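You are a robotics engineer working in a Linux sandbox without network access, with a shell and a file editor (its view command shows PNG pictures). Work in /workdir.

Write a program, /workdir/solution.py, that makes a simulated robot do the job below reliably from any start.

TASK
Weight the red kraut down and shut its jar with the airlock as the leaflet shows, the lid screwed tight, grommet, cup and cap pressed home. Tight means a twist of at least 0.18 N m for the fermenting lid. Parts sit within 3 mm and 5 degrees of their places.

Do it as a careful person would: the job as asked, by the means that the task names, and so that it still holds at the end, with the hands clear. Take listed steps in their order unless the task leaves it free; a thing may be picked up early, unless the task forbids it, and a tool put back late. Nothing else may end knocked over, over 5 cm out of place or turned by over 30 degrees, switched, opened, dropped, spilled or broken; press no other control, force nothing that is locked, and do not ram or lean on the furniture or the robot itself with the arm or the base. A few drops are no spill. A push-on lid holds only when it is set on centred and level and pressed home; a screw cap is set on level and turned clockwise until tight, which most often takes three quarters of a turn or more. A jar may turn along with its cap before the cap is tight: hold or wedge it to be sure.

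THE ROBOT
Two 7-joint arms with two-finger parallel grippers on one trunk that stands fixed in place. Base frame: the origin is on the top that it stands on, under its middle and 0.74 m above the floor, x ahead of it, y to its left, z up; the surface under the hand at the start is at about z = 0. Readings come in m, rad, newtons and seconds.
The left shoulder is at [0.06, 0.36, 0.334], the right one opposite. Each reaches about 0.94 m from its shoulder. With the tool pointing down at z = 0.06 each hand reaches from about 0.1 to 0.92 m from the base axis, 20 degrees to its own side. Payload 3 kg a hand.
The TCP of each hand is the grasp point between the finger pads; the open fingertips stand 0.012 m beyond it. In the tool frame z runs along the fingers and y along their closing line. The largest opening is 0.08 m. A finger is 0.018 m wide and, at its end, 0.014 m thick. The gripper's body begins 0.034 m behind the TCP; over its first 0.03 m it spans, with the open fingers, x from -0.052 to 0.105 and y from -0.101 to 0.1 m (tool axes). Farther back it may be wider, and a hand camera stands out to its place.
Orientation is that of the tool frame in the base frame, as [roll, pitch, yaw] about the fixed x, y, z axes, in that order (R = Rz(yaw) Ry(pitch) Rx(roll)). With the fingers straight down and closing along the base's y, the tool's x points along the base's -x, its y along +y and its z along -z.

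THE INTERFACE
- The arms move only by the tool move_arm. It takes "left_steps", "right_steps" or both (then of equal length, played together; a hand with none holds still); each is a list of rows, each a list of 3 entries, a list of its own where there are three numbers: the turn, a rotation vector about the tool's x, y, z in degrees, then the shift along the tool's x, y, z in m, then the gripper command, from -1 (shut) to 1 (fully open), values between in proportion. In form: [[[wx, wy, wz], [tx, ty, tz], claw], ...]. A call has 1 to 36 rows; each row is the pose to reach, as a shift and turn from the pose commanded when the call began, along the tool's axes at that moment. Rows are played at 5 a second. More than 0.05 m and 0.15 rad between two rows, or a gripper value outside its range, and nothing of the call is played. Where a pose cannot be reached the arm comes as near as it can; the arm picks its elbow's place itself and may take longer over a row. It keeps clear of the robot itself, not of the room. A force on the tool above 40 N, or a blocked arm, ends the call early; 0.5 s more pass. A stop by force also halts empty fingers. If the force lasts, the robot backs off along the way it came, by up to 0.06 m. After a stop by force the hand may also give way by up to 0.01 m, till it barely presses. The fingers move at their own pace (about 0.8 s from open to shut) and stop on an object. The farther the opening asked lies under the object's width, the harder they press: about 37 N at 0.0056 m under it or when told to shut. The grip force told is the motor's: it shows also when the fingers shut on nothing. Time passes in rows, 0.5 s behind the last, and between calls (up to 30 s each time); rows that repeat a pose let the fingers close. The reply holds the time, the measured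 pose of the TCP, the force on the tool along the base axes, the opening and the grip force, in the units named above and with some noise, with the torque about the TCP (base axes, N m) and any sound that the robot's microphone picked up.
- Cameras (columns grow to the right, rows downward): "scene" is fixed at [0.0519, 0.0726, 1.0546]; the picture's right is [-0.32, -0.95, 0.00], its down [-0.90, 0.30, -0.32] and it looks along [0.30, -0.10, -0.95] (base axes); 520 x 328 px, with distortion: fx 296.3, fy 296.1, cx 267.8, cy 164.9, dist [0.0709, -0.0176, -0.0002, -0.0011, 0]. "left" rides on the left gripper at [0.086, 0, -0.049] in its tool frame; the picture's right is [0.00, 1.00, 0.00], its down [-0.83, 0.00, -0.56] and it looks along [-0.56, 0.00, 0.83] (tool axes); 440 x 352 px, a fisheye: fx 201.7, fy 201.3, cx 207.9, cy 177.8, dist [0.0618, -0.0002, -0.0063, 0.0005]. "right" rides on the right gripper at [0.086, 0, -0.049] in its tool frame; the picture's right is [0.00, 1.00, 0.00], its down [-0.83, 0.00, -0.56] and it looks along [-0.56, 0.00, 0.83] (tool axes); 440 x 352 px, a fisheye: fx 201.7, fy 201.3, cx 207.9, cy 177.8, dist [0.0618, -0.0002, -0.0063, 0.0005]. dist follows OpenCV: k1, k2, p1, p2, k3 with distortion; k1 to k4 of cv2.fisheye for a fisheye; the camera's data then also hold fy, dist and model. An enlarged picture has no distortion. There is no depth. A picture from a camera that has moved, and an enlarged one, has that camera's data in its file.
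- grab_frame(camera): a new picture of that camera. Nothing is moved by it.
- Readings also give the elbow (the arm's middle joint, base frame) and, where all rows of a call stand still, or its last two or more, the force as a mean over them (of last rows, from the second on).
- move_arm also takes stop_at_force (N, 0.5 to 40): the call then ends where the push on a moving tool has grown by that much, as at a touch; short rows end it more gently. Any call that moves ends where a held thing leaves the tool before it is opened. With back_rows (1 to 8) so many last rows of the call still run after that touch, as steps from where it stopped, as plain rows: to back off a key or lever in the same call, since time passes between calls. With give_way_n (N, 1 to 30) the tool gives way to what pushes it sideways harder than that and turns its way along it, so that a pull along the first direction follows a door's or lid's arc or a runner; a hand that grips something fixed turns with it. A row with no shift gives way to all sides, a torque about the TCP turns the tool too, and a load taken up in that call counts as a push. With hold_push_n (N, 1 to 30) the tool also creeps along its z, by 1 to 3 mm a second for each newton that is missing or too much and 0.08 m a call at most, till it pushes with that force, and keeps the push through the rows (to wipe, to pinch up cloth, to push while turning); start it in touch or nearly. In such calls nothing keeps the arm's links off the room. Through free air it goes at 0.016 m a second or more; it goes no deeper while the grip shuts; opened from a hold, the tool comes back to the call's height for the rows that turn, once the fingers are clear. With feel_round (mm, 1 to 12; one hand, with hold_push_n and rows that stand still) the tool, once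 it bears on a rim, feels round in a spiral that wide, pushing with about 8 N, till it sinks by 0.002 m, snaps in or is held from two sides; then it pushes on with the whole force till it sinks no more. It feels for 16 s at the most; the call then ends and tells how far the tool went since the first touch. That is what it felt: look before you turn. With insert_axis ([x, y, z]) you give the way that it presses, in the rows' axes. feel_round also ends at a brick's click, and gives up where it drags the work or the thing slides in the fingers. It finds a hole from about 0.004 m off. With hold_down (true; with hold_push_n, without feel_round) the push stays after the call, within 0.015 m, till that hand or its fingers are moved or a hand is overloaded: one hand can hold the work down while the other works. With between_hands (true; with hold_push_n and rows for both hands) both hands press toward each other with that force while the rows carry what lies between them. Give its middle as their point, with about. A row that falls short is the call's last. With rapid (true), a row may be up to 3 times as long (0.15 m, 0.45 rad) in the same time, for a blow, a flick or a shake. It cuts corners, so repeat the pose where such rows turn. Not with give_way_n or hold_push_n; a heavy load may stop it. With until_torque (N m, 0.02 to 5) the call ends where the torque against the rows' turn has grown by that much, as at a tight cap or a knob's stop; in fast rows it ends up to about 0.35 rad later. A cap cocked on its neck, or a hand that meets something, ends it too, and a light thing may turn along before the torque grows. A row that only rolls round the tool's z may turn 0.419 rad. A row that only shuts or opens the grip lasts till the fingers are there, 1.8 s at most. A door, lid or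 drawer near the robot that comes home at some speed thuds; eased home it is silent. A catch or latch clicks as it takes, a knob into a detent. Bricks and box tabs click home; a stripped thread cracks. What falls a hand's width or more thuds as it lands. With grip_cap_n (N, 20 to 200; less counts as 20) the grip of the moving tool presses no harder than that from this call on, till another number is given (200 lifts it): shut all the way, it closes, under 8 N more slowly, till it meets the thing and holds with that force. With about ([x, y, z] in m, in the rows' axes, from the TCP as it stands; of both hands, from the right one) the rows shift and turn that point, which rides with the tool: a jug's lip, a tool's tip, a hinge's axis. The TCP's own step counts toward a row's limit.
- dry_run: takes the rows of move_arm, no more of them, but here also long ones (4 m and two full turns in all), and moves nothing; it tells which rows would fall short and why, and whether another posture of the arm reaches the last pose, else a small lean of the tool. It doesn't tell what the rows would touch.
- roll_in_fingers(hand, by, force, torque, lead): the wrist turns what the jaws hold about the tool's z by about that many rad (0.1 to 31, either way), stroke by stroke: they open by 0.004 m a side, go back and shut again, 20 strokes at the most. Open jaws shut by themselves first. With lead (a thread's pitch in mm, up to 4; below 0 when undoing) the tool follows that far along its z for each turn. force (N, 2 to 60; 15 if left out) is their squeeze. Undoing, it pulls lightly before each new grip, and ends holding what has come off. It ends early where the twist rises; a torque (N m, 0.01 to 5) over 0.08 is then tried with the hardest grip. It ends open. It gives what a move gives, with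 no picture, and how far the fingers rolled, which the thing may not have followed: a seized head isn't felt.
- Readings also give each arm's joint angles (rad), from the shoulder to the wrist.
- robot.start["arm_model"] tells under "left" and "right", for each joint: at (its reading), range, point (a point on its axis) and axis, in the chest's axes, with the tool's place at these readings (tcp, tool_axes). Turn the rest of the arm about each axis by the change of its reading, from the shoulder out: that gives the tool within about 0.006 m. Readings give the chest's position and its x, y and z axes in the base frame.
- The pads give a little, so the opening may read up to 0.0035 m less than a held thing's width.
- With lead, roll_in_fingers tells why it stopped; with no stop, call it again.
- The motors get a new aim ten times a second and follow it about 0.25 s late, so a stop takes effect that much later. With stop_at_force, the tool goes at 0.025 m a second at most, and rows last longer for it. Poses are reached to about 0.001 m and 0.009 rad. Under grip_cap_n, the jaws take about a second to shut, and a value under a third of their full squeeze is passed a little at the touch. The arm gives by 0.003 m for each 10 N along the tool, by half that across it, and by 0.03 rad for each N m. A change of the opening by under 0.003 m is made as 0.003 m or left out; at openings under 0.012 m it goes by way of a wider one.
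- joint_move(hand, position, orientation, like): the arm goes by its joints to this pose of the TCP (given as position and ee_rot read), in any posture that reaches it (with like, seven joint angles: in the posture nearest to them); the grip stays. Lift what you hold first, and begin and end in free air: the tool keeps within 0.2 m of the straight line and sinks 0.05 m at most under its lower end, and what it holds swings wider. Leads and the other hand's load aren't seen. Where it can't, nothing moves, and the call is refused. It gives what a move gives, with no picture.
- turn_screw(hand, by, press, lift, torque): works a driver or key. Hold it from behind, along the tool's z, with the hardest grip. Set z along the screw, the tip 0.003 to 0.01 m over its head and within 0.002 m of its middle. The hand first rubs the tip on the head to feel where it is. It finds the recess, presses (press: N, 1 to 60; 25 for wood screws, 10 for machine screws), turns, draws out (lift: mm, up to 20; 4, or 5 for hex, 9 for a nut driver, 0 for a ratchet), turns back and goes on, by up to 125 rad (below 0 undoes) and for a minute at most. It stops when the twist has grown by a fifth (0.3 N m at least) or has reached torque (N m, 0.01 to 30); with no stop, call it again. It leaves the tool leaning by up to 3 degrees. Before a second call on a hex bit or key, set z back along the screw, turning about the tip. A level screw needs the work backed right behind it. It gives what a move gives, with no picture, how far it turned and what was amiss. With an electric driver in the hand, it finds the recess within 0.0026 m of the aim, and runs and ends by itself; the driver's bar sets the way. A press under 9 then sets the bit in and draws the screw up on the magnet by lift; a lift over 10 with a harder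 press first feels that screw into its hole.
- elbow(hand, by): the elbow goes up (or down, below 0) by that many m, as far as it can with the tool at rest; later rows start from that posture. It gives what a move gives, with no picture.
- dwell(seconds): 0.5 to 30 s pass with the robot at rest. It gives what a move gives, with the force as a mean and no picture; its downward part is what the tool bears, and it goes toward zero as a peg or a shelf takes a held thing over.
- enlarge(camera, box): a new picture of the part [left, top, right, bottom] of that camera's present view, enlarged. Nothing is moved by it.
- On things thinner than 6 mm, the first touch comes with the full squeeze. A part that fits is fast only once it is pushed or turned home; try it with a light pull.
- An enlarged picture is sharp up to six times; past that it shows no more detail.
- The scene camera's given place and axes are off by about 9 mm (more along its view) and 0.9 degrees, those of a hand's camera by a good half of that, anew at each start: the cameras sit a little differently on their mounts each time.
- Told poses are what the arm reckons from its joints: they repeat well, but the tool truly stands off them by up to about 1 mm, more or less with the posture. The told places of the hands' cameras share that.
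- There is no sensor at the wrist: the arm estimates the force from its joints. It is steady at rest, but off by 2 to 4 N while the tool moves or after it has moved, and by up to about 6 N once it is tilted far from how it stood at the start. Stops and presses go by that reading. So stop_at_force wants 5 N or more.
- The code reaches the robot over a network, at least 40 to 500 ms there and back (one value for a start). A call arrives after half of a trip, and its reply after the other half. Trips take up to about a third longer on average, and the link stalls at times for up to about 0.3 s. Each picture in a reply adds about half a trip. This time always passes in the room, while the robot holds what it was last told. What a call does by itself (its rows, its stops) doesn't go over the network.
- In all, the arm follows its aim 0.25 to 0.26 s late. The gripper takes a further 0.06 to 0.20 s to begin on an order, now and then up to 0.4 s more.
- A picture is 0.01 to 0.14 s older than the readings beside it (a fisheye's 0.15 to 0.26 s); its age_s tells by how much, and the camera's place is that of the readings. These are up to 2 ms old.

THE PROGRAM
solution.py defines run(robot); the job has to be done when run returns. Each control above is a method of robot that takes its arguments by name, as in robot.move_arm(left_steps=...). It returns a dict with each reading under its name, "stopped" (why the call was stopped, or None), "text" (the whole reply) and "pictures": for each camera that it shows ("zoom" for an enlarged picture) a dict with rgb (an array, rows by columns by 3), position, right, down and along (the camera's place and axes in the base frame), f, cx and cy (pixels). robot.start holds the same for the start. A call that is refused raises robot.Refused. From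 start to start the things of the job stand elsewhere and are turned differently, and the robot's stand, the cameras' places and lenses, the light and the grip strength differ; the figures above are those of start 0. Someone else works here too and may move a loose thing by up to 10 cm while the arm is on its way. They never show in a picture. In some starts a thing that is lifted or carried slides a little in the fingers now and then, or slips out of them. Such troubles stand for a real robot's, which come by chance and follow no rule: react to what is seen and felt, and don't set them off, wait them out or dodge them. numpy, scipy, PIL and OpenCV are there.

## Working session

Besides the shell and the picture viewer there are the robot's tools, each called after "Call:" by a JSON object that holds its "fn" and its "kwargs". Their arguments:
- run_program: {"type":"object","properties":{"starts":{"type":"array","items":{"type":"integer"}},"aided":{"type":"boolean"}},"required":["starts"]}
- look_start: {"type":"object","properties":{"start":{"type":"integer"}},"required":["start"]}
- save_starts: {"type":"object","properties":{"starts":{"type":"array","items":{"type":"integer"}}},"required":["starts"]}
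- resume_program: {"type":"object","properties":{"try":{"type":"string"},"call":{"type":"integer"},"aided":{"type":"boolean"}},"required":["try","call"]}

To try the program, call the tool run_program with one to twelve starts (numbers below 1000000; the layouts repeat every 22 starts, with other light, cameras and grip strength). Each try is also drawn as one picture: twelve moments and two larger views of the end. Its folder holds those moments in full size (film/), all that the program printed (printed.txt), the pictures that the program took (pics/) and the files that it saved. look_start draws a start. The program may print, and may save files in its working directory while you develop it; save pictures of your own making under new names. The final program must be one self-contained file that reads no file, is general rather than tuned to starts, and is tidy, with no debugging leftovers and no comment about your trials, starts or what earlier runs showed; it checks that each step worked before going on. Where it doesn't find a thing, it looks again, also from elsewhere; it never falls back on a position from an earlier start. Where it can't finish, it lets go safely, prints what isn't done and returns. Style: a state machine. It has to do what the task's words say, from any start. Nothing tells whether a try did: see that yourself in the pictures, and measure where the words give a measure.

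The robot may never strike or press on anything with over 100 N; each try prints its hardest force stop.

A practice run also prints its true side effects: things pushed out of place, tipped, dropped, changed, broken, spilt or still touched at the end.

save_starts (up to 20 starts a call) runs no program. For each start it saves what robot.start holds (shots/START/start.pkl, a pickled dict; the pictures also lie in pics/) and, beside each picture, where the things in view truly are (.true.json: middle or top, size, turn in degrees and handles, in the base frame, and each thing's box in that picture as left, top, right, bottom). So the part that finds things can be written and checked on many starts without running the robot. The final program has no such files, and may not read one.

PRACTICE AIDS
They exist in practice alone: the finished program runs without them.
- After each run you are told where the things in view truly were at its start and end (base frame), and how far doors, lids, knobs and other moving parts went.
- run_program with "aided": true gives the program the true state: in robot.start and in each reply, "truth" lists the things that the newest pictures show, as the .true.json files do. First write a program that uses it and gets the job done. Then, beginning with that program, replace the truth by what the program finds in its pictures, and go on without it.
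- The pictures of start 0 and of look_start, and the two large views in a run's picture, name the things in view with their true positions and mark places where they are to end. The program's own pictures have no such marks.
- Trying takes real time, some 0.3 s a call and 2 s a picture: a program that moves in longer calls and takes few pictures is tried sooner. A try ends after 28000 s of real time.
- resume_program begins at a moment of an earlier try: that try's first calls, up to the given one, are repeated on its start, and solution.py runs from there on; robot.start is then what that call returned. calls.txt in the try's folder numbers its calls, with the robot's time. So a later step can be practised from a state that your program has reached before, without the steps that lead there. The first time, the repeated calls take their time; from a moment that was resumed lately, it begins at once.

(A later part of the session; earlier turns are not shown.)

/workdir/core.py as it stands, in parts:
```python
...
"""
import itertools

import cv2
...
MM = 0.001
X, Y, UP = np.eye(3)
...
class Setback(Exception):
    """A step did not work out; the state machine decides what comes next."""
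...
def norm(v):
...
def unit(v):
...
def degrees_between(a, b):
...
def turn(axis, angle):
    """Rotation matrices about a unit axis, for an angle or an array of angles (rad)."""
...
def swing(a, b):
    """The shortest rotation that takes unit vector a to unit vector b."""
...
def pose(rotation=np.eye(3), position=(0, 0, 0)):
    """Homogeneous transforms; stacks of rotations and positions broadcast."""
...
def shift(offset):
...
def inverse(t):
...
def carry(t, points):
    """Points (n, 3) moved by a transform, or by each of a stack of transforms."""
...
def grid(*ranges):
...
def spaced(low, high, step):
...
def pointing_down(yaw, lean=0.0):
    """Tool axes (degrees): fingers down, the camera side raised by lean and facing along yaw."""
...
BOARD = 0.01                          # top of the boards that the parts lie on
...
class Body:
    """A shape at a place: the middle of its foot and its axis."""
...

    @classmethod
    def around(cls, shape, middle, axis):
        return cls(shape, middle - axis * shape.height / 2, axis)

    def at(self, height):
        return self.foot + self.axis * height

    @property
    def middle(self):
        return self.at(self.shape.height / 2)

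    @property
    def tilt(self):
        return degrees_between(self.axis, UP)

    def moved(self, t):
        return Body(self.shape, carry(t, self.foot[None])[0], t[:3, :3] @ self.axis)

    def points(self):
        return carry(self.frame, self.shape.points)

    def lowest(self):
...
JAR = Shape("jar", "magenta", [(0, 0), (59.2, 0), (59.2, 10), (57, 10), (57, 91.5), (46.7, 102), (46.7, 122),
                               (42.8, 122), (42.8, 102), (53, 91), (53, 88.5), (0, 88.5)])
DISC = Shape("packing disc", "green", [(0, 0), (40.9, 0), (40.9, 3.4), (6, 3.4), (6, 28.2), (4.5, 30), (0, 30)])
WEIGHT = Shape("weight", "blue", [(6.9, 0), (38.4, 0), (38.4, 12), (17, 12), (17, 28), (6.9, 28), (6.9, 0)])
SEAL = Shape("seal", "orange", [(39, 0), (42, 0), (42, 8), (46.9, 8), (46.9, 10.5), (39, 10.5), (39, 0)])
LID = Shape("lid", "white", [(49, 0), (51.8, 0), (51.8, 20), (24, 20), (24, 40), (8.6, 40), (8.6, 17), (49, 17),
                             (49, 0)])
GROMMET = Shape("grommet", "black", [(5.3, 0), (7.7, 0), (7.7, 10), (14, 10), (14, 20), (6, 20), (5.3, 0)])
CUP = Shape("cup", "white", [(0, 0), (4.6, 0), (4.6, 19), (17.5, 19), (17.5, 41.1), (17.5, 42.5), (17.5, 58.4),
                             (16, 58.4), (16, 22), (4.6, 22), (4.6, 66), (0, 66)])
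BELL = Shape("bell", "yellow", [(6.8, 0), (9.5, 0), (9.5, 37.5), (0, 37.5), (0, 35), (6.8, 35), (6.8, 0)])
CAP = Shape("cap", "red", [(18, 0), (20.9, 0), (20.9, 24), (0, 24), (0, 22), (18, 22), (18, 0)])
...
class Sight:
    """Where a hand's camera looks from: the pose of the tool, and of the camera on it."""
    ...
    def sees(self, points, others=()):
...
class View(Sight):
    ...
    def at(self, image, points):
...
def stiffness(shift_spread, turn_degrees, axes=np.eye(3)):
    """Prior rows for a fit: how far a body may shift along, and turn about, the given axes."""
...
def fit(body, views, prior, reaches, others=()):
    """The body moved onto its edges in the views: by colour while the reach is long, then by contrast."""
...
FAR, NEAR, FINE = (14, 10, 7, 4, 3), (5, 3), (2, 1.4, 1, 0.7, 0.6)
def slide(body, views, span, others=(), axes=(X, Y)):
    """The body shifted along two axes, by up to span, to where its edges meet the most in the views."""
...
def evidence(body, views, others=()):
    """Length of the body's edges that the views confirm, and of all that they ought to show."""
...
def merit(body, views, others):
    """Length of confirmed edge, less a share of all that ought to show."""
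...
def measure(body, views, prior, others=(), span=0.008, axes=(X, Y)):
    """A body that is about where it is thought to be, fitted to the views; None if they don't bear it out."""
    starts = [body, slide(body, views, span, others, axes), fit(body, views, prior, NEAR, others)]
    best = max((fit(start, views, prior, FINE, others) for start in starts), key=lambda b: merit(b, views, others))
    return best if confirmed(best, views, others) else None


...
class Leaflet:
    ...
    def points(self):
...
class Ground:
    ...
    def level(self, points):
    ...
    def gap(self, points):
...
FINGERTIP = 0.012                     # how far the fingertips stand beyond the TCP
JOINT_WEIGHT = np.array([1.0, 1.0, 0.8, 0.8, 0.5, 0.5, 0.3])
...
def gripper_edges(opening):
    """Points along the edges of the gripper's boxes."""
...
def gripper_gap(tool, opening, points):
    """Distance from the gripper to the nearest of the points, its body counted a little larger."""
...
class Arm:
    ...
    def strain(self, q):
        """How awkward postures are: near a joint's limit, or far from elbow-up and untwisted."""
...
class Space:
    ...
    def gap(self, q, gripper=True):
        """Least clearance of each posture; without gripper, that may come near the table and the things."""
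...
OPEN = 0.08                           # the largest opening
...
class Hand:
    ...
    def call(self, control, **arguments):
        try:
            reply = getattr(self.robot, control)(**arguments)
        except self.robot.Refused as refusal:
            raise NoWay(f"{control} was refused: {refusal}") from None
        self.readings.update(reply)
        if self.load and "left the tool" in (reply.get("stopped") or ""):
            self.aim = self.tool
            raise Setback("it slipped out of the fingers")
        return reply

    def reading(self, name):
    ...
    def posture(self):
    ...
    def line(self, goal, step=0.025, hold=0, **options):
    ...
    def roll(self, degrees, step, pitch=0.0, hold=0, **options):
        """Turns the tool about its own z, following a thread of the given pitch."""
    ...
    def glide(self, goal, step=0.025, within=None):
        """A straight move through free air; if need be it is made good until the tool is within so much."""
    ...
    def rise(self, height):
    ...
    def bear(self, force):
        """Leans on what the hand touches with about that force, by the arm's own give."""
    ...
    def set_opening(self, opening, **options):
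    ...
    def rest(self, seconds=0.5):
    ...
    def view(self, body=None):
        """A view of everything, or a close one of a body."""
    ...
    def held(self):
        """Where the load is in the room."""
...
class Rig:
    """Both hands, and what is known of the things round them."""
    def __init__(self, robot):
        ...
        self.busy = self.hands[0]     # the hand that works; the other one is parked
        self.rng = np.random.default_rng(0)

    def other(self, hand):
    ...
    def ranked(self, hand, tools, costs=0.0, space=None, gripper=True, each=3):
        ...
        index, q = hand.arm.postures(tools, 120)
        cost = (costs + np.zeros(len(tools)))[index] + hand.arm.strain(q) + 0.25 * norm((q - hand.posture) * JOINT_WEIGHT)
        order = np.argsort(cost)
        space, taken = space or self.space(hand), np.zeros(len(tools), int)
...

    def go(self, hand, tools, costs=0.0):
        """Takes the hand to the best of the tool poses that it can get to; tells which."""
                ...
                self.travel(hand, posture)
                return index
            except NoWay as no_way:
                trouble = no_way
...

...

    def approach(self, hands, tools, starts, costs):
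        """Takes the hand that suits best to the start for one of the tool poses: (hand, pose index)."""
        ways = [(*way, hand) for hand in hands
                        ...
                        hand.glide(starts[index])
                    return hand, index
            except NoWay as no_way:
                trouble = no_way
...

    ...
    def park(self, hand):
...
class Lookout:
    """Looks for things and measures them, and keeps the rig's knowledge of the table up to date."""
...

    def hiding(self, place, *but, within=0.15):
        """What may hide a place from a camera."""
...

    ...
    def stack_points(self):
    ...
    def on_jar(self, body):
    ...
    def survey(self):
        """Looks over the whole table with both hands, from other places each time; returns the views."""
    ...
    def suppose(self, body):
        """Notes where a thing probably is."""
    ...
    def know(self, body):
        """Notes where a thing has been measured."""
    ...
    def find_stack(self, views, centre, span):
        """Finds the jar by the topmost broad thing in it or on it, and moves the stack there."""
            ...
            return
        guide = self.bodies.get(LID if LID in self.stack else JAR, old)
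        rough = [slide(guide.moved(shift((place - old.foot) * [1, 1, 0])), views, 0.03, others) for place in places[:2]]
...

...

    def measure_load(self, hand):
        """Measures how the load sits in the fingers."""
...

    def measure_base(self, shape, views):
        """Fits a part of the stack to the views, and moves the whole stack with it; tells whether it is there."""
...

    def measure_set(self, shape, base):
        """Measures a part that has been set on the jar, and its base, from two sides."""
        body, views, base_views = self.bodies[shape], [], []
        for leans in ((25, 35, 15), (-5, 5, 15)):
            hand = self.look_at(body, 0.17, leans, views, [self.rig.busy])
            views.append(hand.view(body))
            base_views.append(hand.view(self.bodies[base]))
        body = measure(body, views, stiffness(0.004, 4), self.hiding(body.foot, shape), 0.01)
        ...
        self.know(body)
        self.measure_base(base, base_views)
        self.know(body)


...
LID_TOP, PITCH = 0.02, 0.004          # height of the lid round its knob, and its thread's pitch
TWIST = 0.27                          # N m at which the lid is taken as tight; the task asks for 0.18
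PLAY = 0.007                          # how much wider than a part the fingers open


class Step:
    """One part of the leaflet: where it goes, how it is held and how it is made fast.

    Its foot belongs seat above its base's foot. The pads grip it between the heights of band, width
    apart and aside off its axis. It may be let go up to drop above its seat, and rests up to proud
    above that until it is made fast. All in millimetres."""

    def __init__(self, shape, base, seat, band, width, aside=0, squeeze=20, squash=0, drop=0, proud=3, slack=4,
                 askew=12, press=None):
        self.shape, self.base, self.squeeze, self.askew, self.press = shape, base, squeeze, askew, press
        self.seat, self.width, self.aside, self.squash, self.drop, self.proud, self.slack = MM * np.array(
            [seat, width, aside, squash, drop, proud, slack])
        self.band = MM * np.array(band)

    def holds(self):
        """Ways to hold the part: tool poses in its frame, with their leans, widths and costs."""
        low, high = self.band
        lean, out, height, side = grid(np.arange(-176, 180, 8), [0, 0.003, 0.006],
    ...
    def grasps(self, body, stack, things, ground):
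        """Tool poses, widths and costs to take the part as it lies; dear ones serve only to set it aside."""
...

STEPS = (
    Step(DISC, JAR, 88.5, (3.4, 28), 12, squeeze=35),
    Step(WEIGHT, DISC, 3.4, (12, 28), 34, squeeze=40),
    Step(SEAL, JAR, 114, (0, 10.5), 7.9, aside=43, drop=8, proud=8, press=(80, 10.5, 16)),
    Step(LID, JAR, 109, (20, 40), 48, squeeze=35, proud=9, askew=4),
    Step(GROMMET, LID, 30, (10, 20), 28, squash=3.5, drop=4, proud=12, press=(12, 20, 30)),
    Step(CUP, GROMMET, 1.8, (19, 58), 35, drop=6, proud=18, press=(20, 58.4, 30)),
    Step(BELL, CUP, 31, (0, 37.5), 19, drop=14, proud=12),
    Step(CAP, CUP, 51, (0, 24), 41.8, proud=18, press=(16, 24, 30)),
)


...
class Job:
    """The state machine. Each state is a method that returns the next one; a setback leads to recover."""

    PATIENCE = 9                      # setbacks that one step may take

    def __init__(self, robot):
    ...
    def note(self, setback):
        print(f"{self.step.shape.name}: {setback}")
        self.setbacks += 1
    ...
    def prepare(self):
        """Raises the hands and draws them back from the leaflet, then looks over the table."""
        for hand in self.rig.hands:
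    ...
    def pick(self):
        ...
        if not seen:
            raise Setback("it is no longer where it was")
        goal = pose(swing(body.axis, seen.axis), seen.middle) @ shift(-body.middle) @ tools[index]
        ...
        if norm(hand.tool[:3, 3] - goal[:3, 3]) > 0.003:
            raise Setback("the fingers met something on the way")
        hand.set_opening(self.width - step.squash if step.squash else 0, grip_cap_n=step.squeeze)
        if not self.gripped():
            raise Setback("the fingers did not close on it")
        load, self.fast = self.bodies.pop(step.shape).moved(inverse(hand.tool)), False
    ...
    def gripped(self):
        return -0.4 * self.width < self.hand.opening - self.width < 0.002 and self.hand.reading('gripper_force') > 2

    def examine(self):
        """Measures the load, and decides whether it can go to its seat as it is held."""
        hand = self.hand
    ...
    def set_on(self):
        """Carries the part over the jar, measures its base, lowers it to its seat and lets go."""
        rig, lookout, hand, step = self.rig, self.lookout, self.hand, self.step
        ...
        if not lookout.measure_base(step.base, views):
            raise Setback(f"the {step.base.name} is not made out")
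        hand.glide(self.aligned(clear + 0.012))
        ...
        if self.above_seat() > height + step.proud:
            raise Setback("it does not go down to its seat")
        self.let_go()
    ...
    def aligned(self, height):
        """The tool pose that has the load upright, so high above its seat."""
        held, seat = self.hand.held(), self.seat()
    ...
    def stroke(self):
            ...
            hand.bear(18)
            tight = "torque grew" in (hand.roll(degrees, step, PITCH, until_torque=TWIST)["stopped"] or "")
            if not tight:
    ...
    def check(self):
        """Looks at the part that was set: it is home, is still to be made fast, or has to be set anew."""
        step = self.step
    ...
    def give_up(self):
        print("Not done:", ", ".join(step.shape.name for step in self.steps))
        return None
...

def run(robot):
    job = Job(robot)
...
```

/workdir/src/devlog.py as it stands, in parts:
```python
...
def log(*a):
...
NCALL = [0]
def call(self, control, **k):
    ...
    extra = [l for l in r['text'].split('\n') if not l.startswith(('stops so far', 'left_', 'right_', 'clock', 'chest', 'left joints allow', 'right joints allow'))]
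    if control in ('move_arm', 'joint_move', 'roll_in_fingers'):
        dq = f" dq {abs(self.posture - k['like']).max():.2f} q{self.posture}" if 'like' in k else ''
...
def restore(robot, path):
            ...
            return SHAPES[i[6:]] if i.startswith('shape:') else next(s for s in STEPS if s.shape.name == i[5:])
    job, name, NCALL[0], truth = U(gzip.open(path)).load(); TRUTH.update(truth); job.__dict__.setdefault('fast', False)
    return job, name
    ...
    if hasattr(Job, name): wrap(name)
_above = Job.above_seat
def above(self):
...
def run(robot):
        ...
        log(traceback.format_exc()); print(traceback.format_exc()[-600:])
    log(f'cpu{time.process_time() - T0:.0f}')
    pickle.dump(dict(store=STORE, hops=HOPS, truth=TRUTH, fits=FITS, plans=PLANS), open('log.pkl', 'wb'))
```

```bash
cd /workdir && cat > src/p7_job.py <<'EOF'
# ---------------------------------------------------------------- the job

class Job:
    """The state machine. Each state is a method that returns the next one; a setback leads to recover.

    prepare, then for each step: find, pick, examine, set_on, check, and where the part needs it press or
    screw and check again; at last finish. A part that is held the wrong way goes by set_aside."""

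    PATIENCE = 12                     # setbacks that one step may take
    CHECKS = 3                        # times that a part is checked before it is set anew

    def __init__(self, robot):
        self.rig = Rig(robot)
        self.lookout = Lookout(self.rig)
        self.bodies = self.rig.bodies
        self.steps = list(STEPS)      # those still to do
        self.width = 0                # of the part, where it is gripped
        self.checks = 0               # of the part, since it was picked up
        self.fast = False             # whether it has been pressed or screwed home

    def run(self, state):
        while state:
            try:
                state = state()
            except Setback as setback:
                state = self.note(setback)

    def note(self, setback):
        print(f"{self.step.shape.name}: {setback}")
        self.rig.setbacks += 1
        return self.recover if self.rig.setbacks <= self.PATIENCE else self.give_up

    @property
    def step(self):
        return self.steps[0]

    @property
    def hand(self):
        return self.rig.busy

    @property
    def part(self):
        return self.hand.held() if self.hand.load else self.bodies[self.step.shape]

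    def seat(self):
        """The part as it is to sit: on its base, and as near to the jar's axis as that allows."""
        base = self.bodies[self.step.base].foot
        return Body(self.step.shape, [*(base + self.bodies[JAR].foot)[:2] / 2, base[2] + self.step.seat])

    def above_seat(self):
        return self.part.foot[2] - self.seat().foot[2]

    def sits(self, aside, above, tilt):
        """Whether the part is on its seat within the given bounds."""
        off = norm((self.part.foot - self.bodies[JAR].foot)[:2])
        return off < aside and abs(self.above_seat()) < above and self.part.tilt < tilt

    def worth_fastening(self):
        """Whether the part rests on its seat well enough to be made fast; a lid in its thread always does."""
        threaded = self.step.shape is LID and self.above_seat() < 0.004
        return self.sits(0.004, self.step.proud, self.step.askew) and (self.checks < self.CHECKS or threaded)

    def gripped(self):
        hand = self.hand
        return -0.002 < self.width - hand.opening < 0.004 + self.step.squash and hand.reading("gripper_force") > 1.5

    # ------------------------------------------------------------ getting the part

    def prepare(self):
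        """Raises the hands and draws them back from the leaflet, then looks over the table."""
        for hand in self.rig.hands:
            hand.rise(max(0.37 - hand.tool[2, 3], 0))
            hand.line(shift(X * min(0.5 - hand.tool[0, 3], 0)) @ hand.aim, 0.04)
        for hand in self.rig.hands:
            self.rig.park(hand)
        self.lookout.survey()
        return self.find

    def find(self):
        self.lookout.find(self.seat())
        return self.check if self.worth_fastening() else self.pick

    def pick(self):
        """Goes to the part, makes sure that it is still there, grips it and lifts it."""
        rig, lookout, step, body = self.rig, self.lookout, self.step, self.part
        stack = lookout.stack_points() - self.seat().foot
        tools, widths, costs = step.grasps(body, stack, rig.points(step.shape), lookout.ground)
        index = rig.approach(rig.hands, tools, tools @ shift(-UP * 0.07), costs)
        hand, self.width = self.hand, widths[index]
        hand.set_opening(self.width + PLAY)
        hand.rest()
        others = lookout.hiding(body.middle, step.shape)
        seen = measure(body, [hand.view(body)], stiffness([0.003, 0.003, 0.0007], 1.5), others)
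        if not seen:
            raise Setback("it is no longer where it was")
        lookout.know(seen)
        goal = pose(swing(body.axis, seen.axis), seen.middle) @ shift(-body.middle) @ tools[index]
        hand.glide(goal @ shift(-UP * 0.03), within=0.001)
        hand.line(goal, 0.005, stop_at_force=8)
        if norm(hand.tool[:3, 3] - goal[:3, 3]) > 0.003:
            raise Setback("the fingers met something on the way")
        hand.set_opening(self.width - step.squash if step.squash else 0, grip_cap_n=step.squeeze)
        if not self.gripped():
            raise Setback("the fingers did not close on it")
        load = self.bodies.pop(step.shape).moved(inverse(hand.tool))
        centred = step.aside * np.sign(load.middle[1]) if self.width == step.width else 0
        hand.load, self.checks, self.fast = load.moved(shift(Y * (centred - load.middle[1]))), 0, False
        hand.line(shift(UP * 0.02) @ hand.aim, 0.005)
        hand.rise(0.05)
        return self.examine

    def examine(self):
        """Measures the load, and decides whether it can go to its seat as it is held."""
        self.hand.rest()
        if not self.gripped():
            raise Setback("it slipped out of the fingers")
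        return self.set_on if self.lookout.measure_load() and self.let_go_height() is not None else self.set_aside

    def let_go_height(self):
        return self.step.let_go_height(inverse(self.hand.load.frame), self.lookout.stack_points() - self.seat().foot)

    # ------------------------------------------------------------ setting it down

    def set_on(self):
        """Carries the part over the jar, measures its base, lowers it to its seat and lets go."""
        rig, lookout, hand, step = self.rig, self.lookout, self.hand, self.step
        seat = self.seat()
        clear = lookout.stack_points()[:, 2].max() - seat.foot[2]
        offsets, costs = self.viewpoints(clear)
        spins = seat.frame @ pose(turn(UP, np.radians(np.arange(0, 360, 15))))[:, None]
        tools, starts = (spins @ shift(away) @ inverse(hand.load.frame) for away in (0 * offsets, offsets))
        rig.approach([hand], tools.reshape(-1, 4, 4), starts.reshape(-1, 4, 4), np.tile(costs, len(spins)))
        hand.rest()
        lookout.find_stack([hand.view()], seat.foot, lookout.MOVED)
        if norm(self.seat().foot - seat.foot) > 0.015:
            raise Setback("the jar has been moved")
        views = [hand.view(self.bodies[step.base])]
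        if not lookout.measure_base(step.base, views):
            raise Setback(f"the {step.base.name} is not made out")
        hand.glide(self.aligned(clear + 0.012))
        hand.rest()
        if not lookout.measure_load() or self.let_go_height() is None:
            raise Setback("it has shifted in the fingers")
        lookout.measure_base(step.base, views + [hand.view(self.bodies[step.base])])
        height = self.let_go_height()
        hand.glide(self.aligned(clear + 0.004), within=0.0005)
        hand.line(self.aligned(height or -0.003), 0.003, stop_at_force=7)
        if self.above_seat() > height + step.proud:
            raise Setback("it does not go down to its seat")
        self.let_go()
        self.lookout.suppose(self.seat().moved(shift(UP * max(self.above_seat() - height, 0))))
        return self.check

    def viewpoints(self, clear):
        """The best shifts of the load off its seat, in its own axes, to see the base past it; and their costs."""
        hand, hold = self.hand, inverse(self.hand.load.frame)
        back = unit(np.cross(hold[:3, 1], UP))
        offsets = grid([0.04, 0.065, 0.09, 0.115], [0, 0.03, -0.03, 0.06, -0.06], [clear + 0.025, clear + 0.05])
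        offsets = offsets @ np.array([back, np.cross(UP, back), UP])
        marks = self.bodies[self.step.base].points()
        marks = marks[marks[:, 2] > marks[:, 2].max() - 0.024][::3]
        costs = []
        for tool in self.seat().frame @ shift(offsets) @ hold:
            sight = Sight(hand.lens, tool, hand.mount, hand.opening, [hand.load.moved(tool)])
            costs.append(10 * (1 - sight.sees(marks).mean()) + 40 * norm(sight.eye - marks.mean(0)))
        best = np.argsort(costs)[:3]
        return offsets[best], np.array(costs)[best]

    def aligned(self, height):
        """The tool pose that has the load upright, so high above its seat."""
        return pose(swing(self.part.axis, UP), self.seat().at(height)) @ shift(-self.part.foot) @ self.hand.tool

    def let_go(self):
        hand = self.hand
        self.lookout.suppose(hand.held())
        hand.load = None
        hand.set_opening(self.width + PLAY, grip_cap_n=200)
        hand.line(hand.aim @ shift(-UP * 0.025), 0.008)
        hand.rise(0.06)
        hand.set_opening(OPEN)

    def set_aside(self):
        """Puts the part down on a free spot, turned so that it can be gripped better."""
        rig, hand, ground, shape = self.rig, self.hand, self.lookout.ground, self.step.shape
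        edges = gripper_edges(self.width + PLAY)
        ways = []
        for tool in pose(pointing_down(0, np.arange(-40, 62, 3))):
            body = hand.load.moved(tool)
            fall = max(0.003 - carry(tool, edges)[:, 2].min() + body.lowest(), 0)
            awkward = np.interp(body.tilt, [0, 10, 75, 90, 115, 180], [9 * (shape is CUP), 6, 6, 1, 3, 12])
            ways.append((awkward + 100 * fall + 50 * (fall > 0.008),
                         shift(UP * (fall - body.lowest()) - body.middle * [1, 1, 0]) @ tool))
        spots = grid(spaced(0.22, 0.42, 0.04), spaced(-0.5, 0.5, 0.04), [0])
        spots[:, 2] = ground.level(spots)
        ring = turn(UP, np.radians(np.arange(0, 360, 30))) @ X * (shape.reach + 0.025)
        even = (ground.level(spots[:, None] + ring) == spots[:, 2:]).all(1) & (spots[:, 2] < 2 * BOARD)
        things = rig.points()
        room = np.minimum(cKDTree(things).query(spots + UP * 0.02)[0], 0.13)
        spots = spots[np.argsort(0.05 * norm(spots - hand.tool[:3, 3]) - room * even)[:5]]
        tools = pose(turn(UP, np.radians(np.arange(0, 360, 20)))[:, None], spots).reshape(-1, 4, 4)
        tools = tools @ min(ways, key=lambda way: way[0])[1]
        tools = tools[[ground.gap(carry(tool, edges)) > 0.002 and gripper_gap(tool, OPEN, things) > 0.012
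                       for tool in tools]]
        index = rig.approach([hand], tools, shift(UP * 0.06) @ tools)
        hand.line(tools[index], 0.005, stop_at_force=6)
        self.let_go()
        rig.setbacks += 1
        return self.find if rig.setbacks <= self.PATIENCE else self.give_up

    # ------------------------------------------------------------ making it fast

    def check(self):
        """Looks at the part that was set: it is home, is still to be made fast, or has to be set anew."""
        step = self.step
        self.lookout.measure_set(step.shape)
        fasten = self.screw if step.shape is LID else self.press if step.press else None
        if (self.fast or not fasten) and self.sits(*HOME):
            foot = self.seat().foot
            self.lookout.know(Body(step.shape, foot if fasten else [*self.part.foot[:2], foot[2]]))
            self.lookout.stack.append(self.steps.pop(0).shape)
            self.rig.setbacks = 0
            self.checks, self.fast = 0, False
            return self.find if self.steps else self.finish
        self.checks += 1
        if fasten and self.worth_fastening():
            return fasten
        raise Setback("it does not sit as it should")

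    def touch_down(self, height, opening):
        """Comes straight down on the part that was set, until the fingertips touch it at a height on it."""
        hand, shape = self.hand, self.step.shape
        tools = pose(pointing_down(np.arange(0, 360, 15)), self.part.at(height) + UP * FINGERTIP)
        self.rig.approach([hand], tools, shift(UP * 0.05) @ tools, 40 * abs(tools[:, :3, 0] @ self.part.axis))
        hand.rest()
        if not self.lookout.measure_base(shape, [hand.view(self.part)]):
            raise Setback("it is no longer where it was")
        hand.set_opening(opening)
        goal = pose(hand.aim[:3, :3], self.part.at(height) + UP * FINGERTIP)
        hand.glide(shift(UP * (shape.height - height + 0.006)) @ goal, within=0.0007)
        if not hand.line(shift(-UP * 0.008) @ goal, 0.003, stop_at_force=6)["stopped"]:
            raise Setback("the fingertips did not meet it")
        if hand.tool[2, 3] > goal[2, 3] + 0.005:
            raise Setback("the fingertips met something else")

    def felt_above_seat(self, height):
        """How far above its seat the part is, by the fingertips that rest at a height on it."""
        return self.hand.tool[2, 3] - FINGERTIP - self.seat().at(height)[2]

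    def press(self):
        """Presses the part with the fingertips, harder and harder, until it snaps in or is felt to be down."""
        hand, (height, opening) = self.hand, self.step.press
        self.touch_down(height, opening)
        for force in (8, 14, 20, 26, 31):
            reply = hand.line(hand.aim, hold=8, hold_push_n=force)
            enough = force > 30 or (self.step.shape is SEAL and force > 10)
            self.fast = "snap" in reply["text"] or (enough and self.felt_above_seat(height) < 0.0013)
            if self.fast:
                break
        hand.rise(0.04)
        hand.set_opening(OPEN)
        return self.check

    def screw(self):
        """Screws the lid on by its knob, pressing down so that the jar cannot turn along.

        It is tight once the twist has risen twice in a row; if it is not down by then, it is undone again."""
        hand, self.width = self.hand, self.step.width
        self.touch_down(LID_TOP, self.width + 2 * PLAY)
        rises = turned = 0
        for stroke in range(14):
            if stroke == 0 or hand.posture[6] > hand.arm.high[6] - 1.9:
                self.take_knob()
            hand.bear(16)
            before = hand.posture[6]
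            stopped = hand.roll(87, 2.5, PITCH, until_torque=TWIST)["stopped"] or ""
            rises, turned = rises + 1 if "torque grew" in stopped else 0, turned + hand.posture[6] - before
            if rises == 2:
                break
        self.fast = rises == 2 and self.felt_above_seat(LID_TOP) < 0.002
        hand.set_opening(self.width + 2 * PLAY)
        if rises == 2 and not self.fast:
            hand.call("roll_in_fingers", hand=hand.side, by=-turned - 1, force=35, lead=-PITCH / MM)
            hand.aim, self.checks = hand.tool, self.CHECKS
            hand.set_opening(self.width + 2 * PLAY)
        hand.rise(0.04)
        hand.set_opening(OPEN)
        return self.check

    def take_knob(self):
        """Winds the wrist back, and grips the lid's knob with the fingertips resting on the lid."""
        hand = self.hand
        hand.set_opening(self.width + 2 * PLAY)
        hand.rise(0.009)
        hand.roll(np.degrees(hand.arm.low[6] + 0.55 - hand.posture[6]), 20)
        hand.line(shift(-UP * 0.014) @ hand.aim, 0.003, stop_at_force=5)
        hand.set_opening(0, grip_cap_n=40)
        if not self.gripped():
            raise Setback("the fingers did not close on its knob")

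    # ------------------------------------------------------------ setbacks and the end

    def recover(self):
        """Backs the hand off, and takes the step up again from what it has or has not in its fingers."""
        self.back_off()
        if self.hand.load:
            return self.examine
        return self.find if self.lookout.ground else self.prepare

    def back_off(self):
        hand, lookout = self.hand, self.lookout
        if hand.load and not self.gripped():
            lost, hand.load = hand.held(), None
            fallen = Body(lost.shape, [*lost.foot[:2], BOARD])
            lookout.suppose(self.seat().moved(shift(UP * self.step.proud)) if lookout.on_jar(lost) else fallen)
        if not hand.load and hand.asked_opening < self.width:
            hand.set_opening(self.width + PLAY, grip_cap_n=200)
        if hand.tool[2, 3] < 0.3:
            hand.rise(0.06)
        if not hand.load:
            hand.set_opening(OPEN)

    def give_up(self):
        """Puts down what is held, and tells what is left undone."""
        print("Not done:", ", ".join(step.shape.name for step in self.steps))
        for _ in range(3):
            with contextlib.suppress(Setback):
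                self.back_off()
                if self.hand.load:
                    self.set_aside()
                break
        return self.finish

    def finish(self):
        """Gets both hands clear."""
        for hand in self.rig.hands:
            with contextlib.suppress(Setback):
                self.rig.park(hand)
        if not self.steps:
            print("Done: the kraut is weighted down and the jar is shut with its airlock.")
        return None


def run(robot):
    job = Job(robot)
    job.run(job.prepare)
EOF
python3 - <<'EOF'
def sub(path, old, new, count=1):
    s=open(path).read(); assert old in s, (path, old); open(path,'w').write(s.replace(old,new,count))
sub('/workdir/src/p0_head.py','import itertools\n','import contextlib\nimport itertools\n')
sub('/workdir/src/p1_things.py','(16, 58.4), (16, 22), (4.6, 22)','(14.7, 58.4), (14.7, 22), (4.6, 22)')
p='/workdir/src/p6_steps.py'
s=open(p).read()
a=s.index('class Step:'); b=s.index('    def holds(self)')
s=s[:a]+'''class Step:
    """One part of the leaflet: where it goes, how it is held and how it is made fast.

    Its foot belongs seat above its base's foot. The pads grip it between the heights of band, width apart
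    and aside off its axis, with a force of squeeze or, if it is soft, squashing it by squash. It may be let
    go up to drop above its seat, and may rest up to proud above that, askew by so many degrees, until it
    is made fast. press tells at what height on it the fingertips press, and how far apart.
    The lengths are given in millimetres."""

    def __init__(self, shape, base, seat, band, width, aside=0, squeeze=20, squash=0, drop=0, proud=3, askew=10,
                 press=()):
        self.shape, self.base, self.squeeze, self.askew = shape, base, squeeze, askew
        self.seat, self.width, self.aside, self.squash, self.drop, self.proud = MM * np.array(
            [seat, width, aside, squash, drop, proud])
        self.band, self.press = MM * np.array(band), [MM * length for length in press]

'''+s[b:]
a=s.index('STEPS = (')
s=s[:a]+'''STEPS = (
    Step(DISC, JAR, 88.5, (3.4, 28), 12, squeeze=35, askew=4),
    Step(WEIGHT, DISC, 3.4, (12, 28), 34, squeeze=40, askew=4),
    Step(SEAL, JAR, 114, (0, 10.5), 7.9, aside=43, drop=8, proud=9, press=(10.5, 80)),
    Step(LID, JAR, 109, (20, 40), 48, squeeze=35, proud=9, askew=4),
    Step(GROMMET, LID, 30, (10, 20), 28, squash=3.5, drop=4, proud=5, press=(20, 12)),
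    Step(CUP, GROMMET, 1.8, (19, 58), 35, drop=6, proud=6, press=(58.4, 20)),
    Step(BELL, LID, 62.8, (0, 37.5), 19, drop=14),
    Step(CAP, LID, 82.8, (0, 24), 41.8, proud=5, press=(24, 16)),
)
'''
s=s.replace("PLAY = 0.007  ","HOME = 0.0026, 0.0024, 4              # how far aside, above and askew (degrees) a finished part may measure\nPLAY = 0.007  ",1)
open(p,'w').write(s)

p='/workdir/src/p4_hand.py'
sub(p,'''        self.rng = np.random.default_rng(0)
''','''        self.setbacks = 0             # in the present step; the more, the more the choice of postures varies
        self.rng = np.random.default_rng(0)
''')
sub(p,'''        cost = (costs + np.zeros(len(tools)))[index] + hand.arm.strain(q) + 0.25 * norm((q - hand.posture) * JOINT_WEIGHT)
''','''        cost = (costs + self.setbacks * self.rng.random(len(tools)))[index]
        cost = cost + hand.arm.strain(q) + 0.25 * norm((q - hand.posture) * JOINT_WEIGHT)
''')
sub(p,'''    def approach(self, hands, tools, starts, costs):
        """Takes the hand that suits best to the start for one of the tool poses: (hand, pose index)."""''','''    def approach(self, hands, tools, starts, costs=0.0):
        """Takes the hand that suits best to the start for one of the tool poses; tells which pose."""''')
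sub(p,"                    return hand, index\n","                    return index\n")

p='/workdir/src/p2b_find.py'
sub(p,'''    starts = [body, slide(body, views, span, others, axes), fit(body, views, prior, NEAR, others)]
    best = max((fit(start, views, prior, FINE, others) for start in starts), key=lambda b: merit(b, views, others))
''','''    best = fit(body, views, prior, FINE, others)
    if np.divide(*evidence(best, views, others)) < 0.8:
        starts = slide(body, views, span, others, axes), fit(body, views, prior, NEAR, others)
        fits = [best] + [fit(start, views, prior, FINE, others) for start in starts]
        best = max(fits, key=lambda fitted: merit(fitted, views, others))
''')
p='/workdir/src/p5_lookout.py'
s=open(p).read()
a=s.index('    def measure_load(self'); b=s.index('    def measure_base(self')
s=s[:a]+'''    def measure_load(self):
        """Measures how the load sits in the fingers, where it may have slid or swung; tells whether it is made out."""
        hand = self.rig.busy
        views, axes = [hand.view(hand.held())], hand.tool[:3, :3]
        prior = stiffness([0.002, 0.0005, 0.003], [1, 4, 1], axes)
        fits = []
        for angle in np.radians([0, 12, -12, 25, -25, 40, -40]):
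            guess = hand.load.moved(hand.tool @ pose(turn(Y, angle)))
            fits += filter(None, [measure(guess, views, prior, (), 0.012, (axes[:, 0], axes[:, 2]))])
            if fits and np.divide(*evidence(fits[0], views)) > 0.65:
                break
        if fits:
            hand.load = max(fits, key=lambda body: merit(body, views, ())).moved(inverse(hand.tool))
        return bool(fits)

'''+s[b:]
open(p,'w').write(s)
sub(p,'''    def measure_set(self, shape, base):
        """Measures a part that has been set on the jar, and its base, from two sides."""
        body, views, base_views = self.bodies[shape], [], []
''','''    def measure_set(self, shape):
        """Measures a part that has been set on the jar, and the stack under it, from two sides."""
        body, views, stack_views = self.bodies[shape], [], []
''')
sub(p,"base_views.append(hand.view(self.bodies[base]))","stack_views.append(hand.view(self.bodies[self.guide]))")
sub(p,"self.measure_base(base, base_views)","self.measure_base(self.guide, stack_views)")
sub(p,"guide = self.bodies.get(LID if LID in self.stack else JAR, old)","guide = self.bodies.get(self.guide, old)")
sub(p,'''    def hiding(self''','''    @property
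    def guide(self):
        """The part of the stack whose edges show best where it stands."""
        return LID if LID in self.stack else JAR

    def hiding(self''')
p='/workdir/src/devlog.py'
s=open(p).read()
a=s.index('_above = Job.above_seat'); b=s.index('def run(robot)')
s=s[:a]+'''_let_go, _sits, _felt = Job.let_go, Job.sits, Job.felt_above_seat
def where(self): return f"above seat {self.above_seat() * 1e3:.1f} off jar {(self.part.foot - self.bodies[JAR].foot)[:2] * 1e3} tilt {self.part.tilt:.1f}"
def let_go(self):
    log(f"   LETGO {where(self)} lean {degrees_between(self.hand.tool[:3, 2], -UP):.0f}"); _let_go(self)
def sits(self, *a):
    r = _sits(self, *a)
    if self.lookout.on_jar(self.part): log(f"   SITS {self.step.shape.name} {r} {where(self)}")
    return r
def felt(self, h):
    r = _felt(self, h); log(f"   FELT {r * 1e3:.1f}"); return r
Job.let_go, Job.sits, Job.felt_above_seat = let_go, sits, felt
'''+s[b:]
s=s.replace("job.__dict__.setdefault('fast', False)","job.__dict__.setdefault('checks', 0); job.rig.__dict__.setdefault('setbacks', 0)")
s=s.replace("    log(f'cpu{time.process_time() - T0:.0f}')\n","    log(f'cpu{time.process_time() - T0:.0f}'); print(f'calls {NCALL[0]} cpu {time.process_time() - T0:.0f}')\n")
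open(p,'w').write(s)
EOF
python3 build.py devlog && python3 -m pyflakes core.py 2>/dev/null; awk 'length>120' core.py | cut -c1-150
```

```text
1955 lines
        like, on, seen = view.at(view.likeness(body.shape.colour), points), np.isfinite(depth), view.sees(points, others)
```

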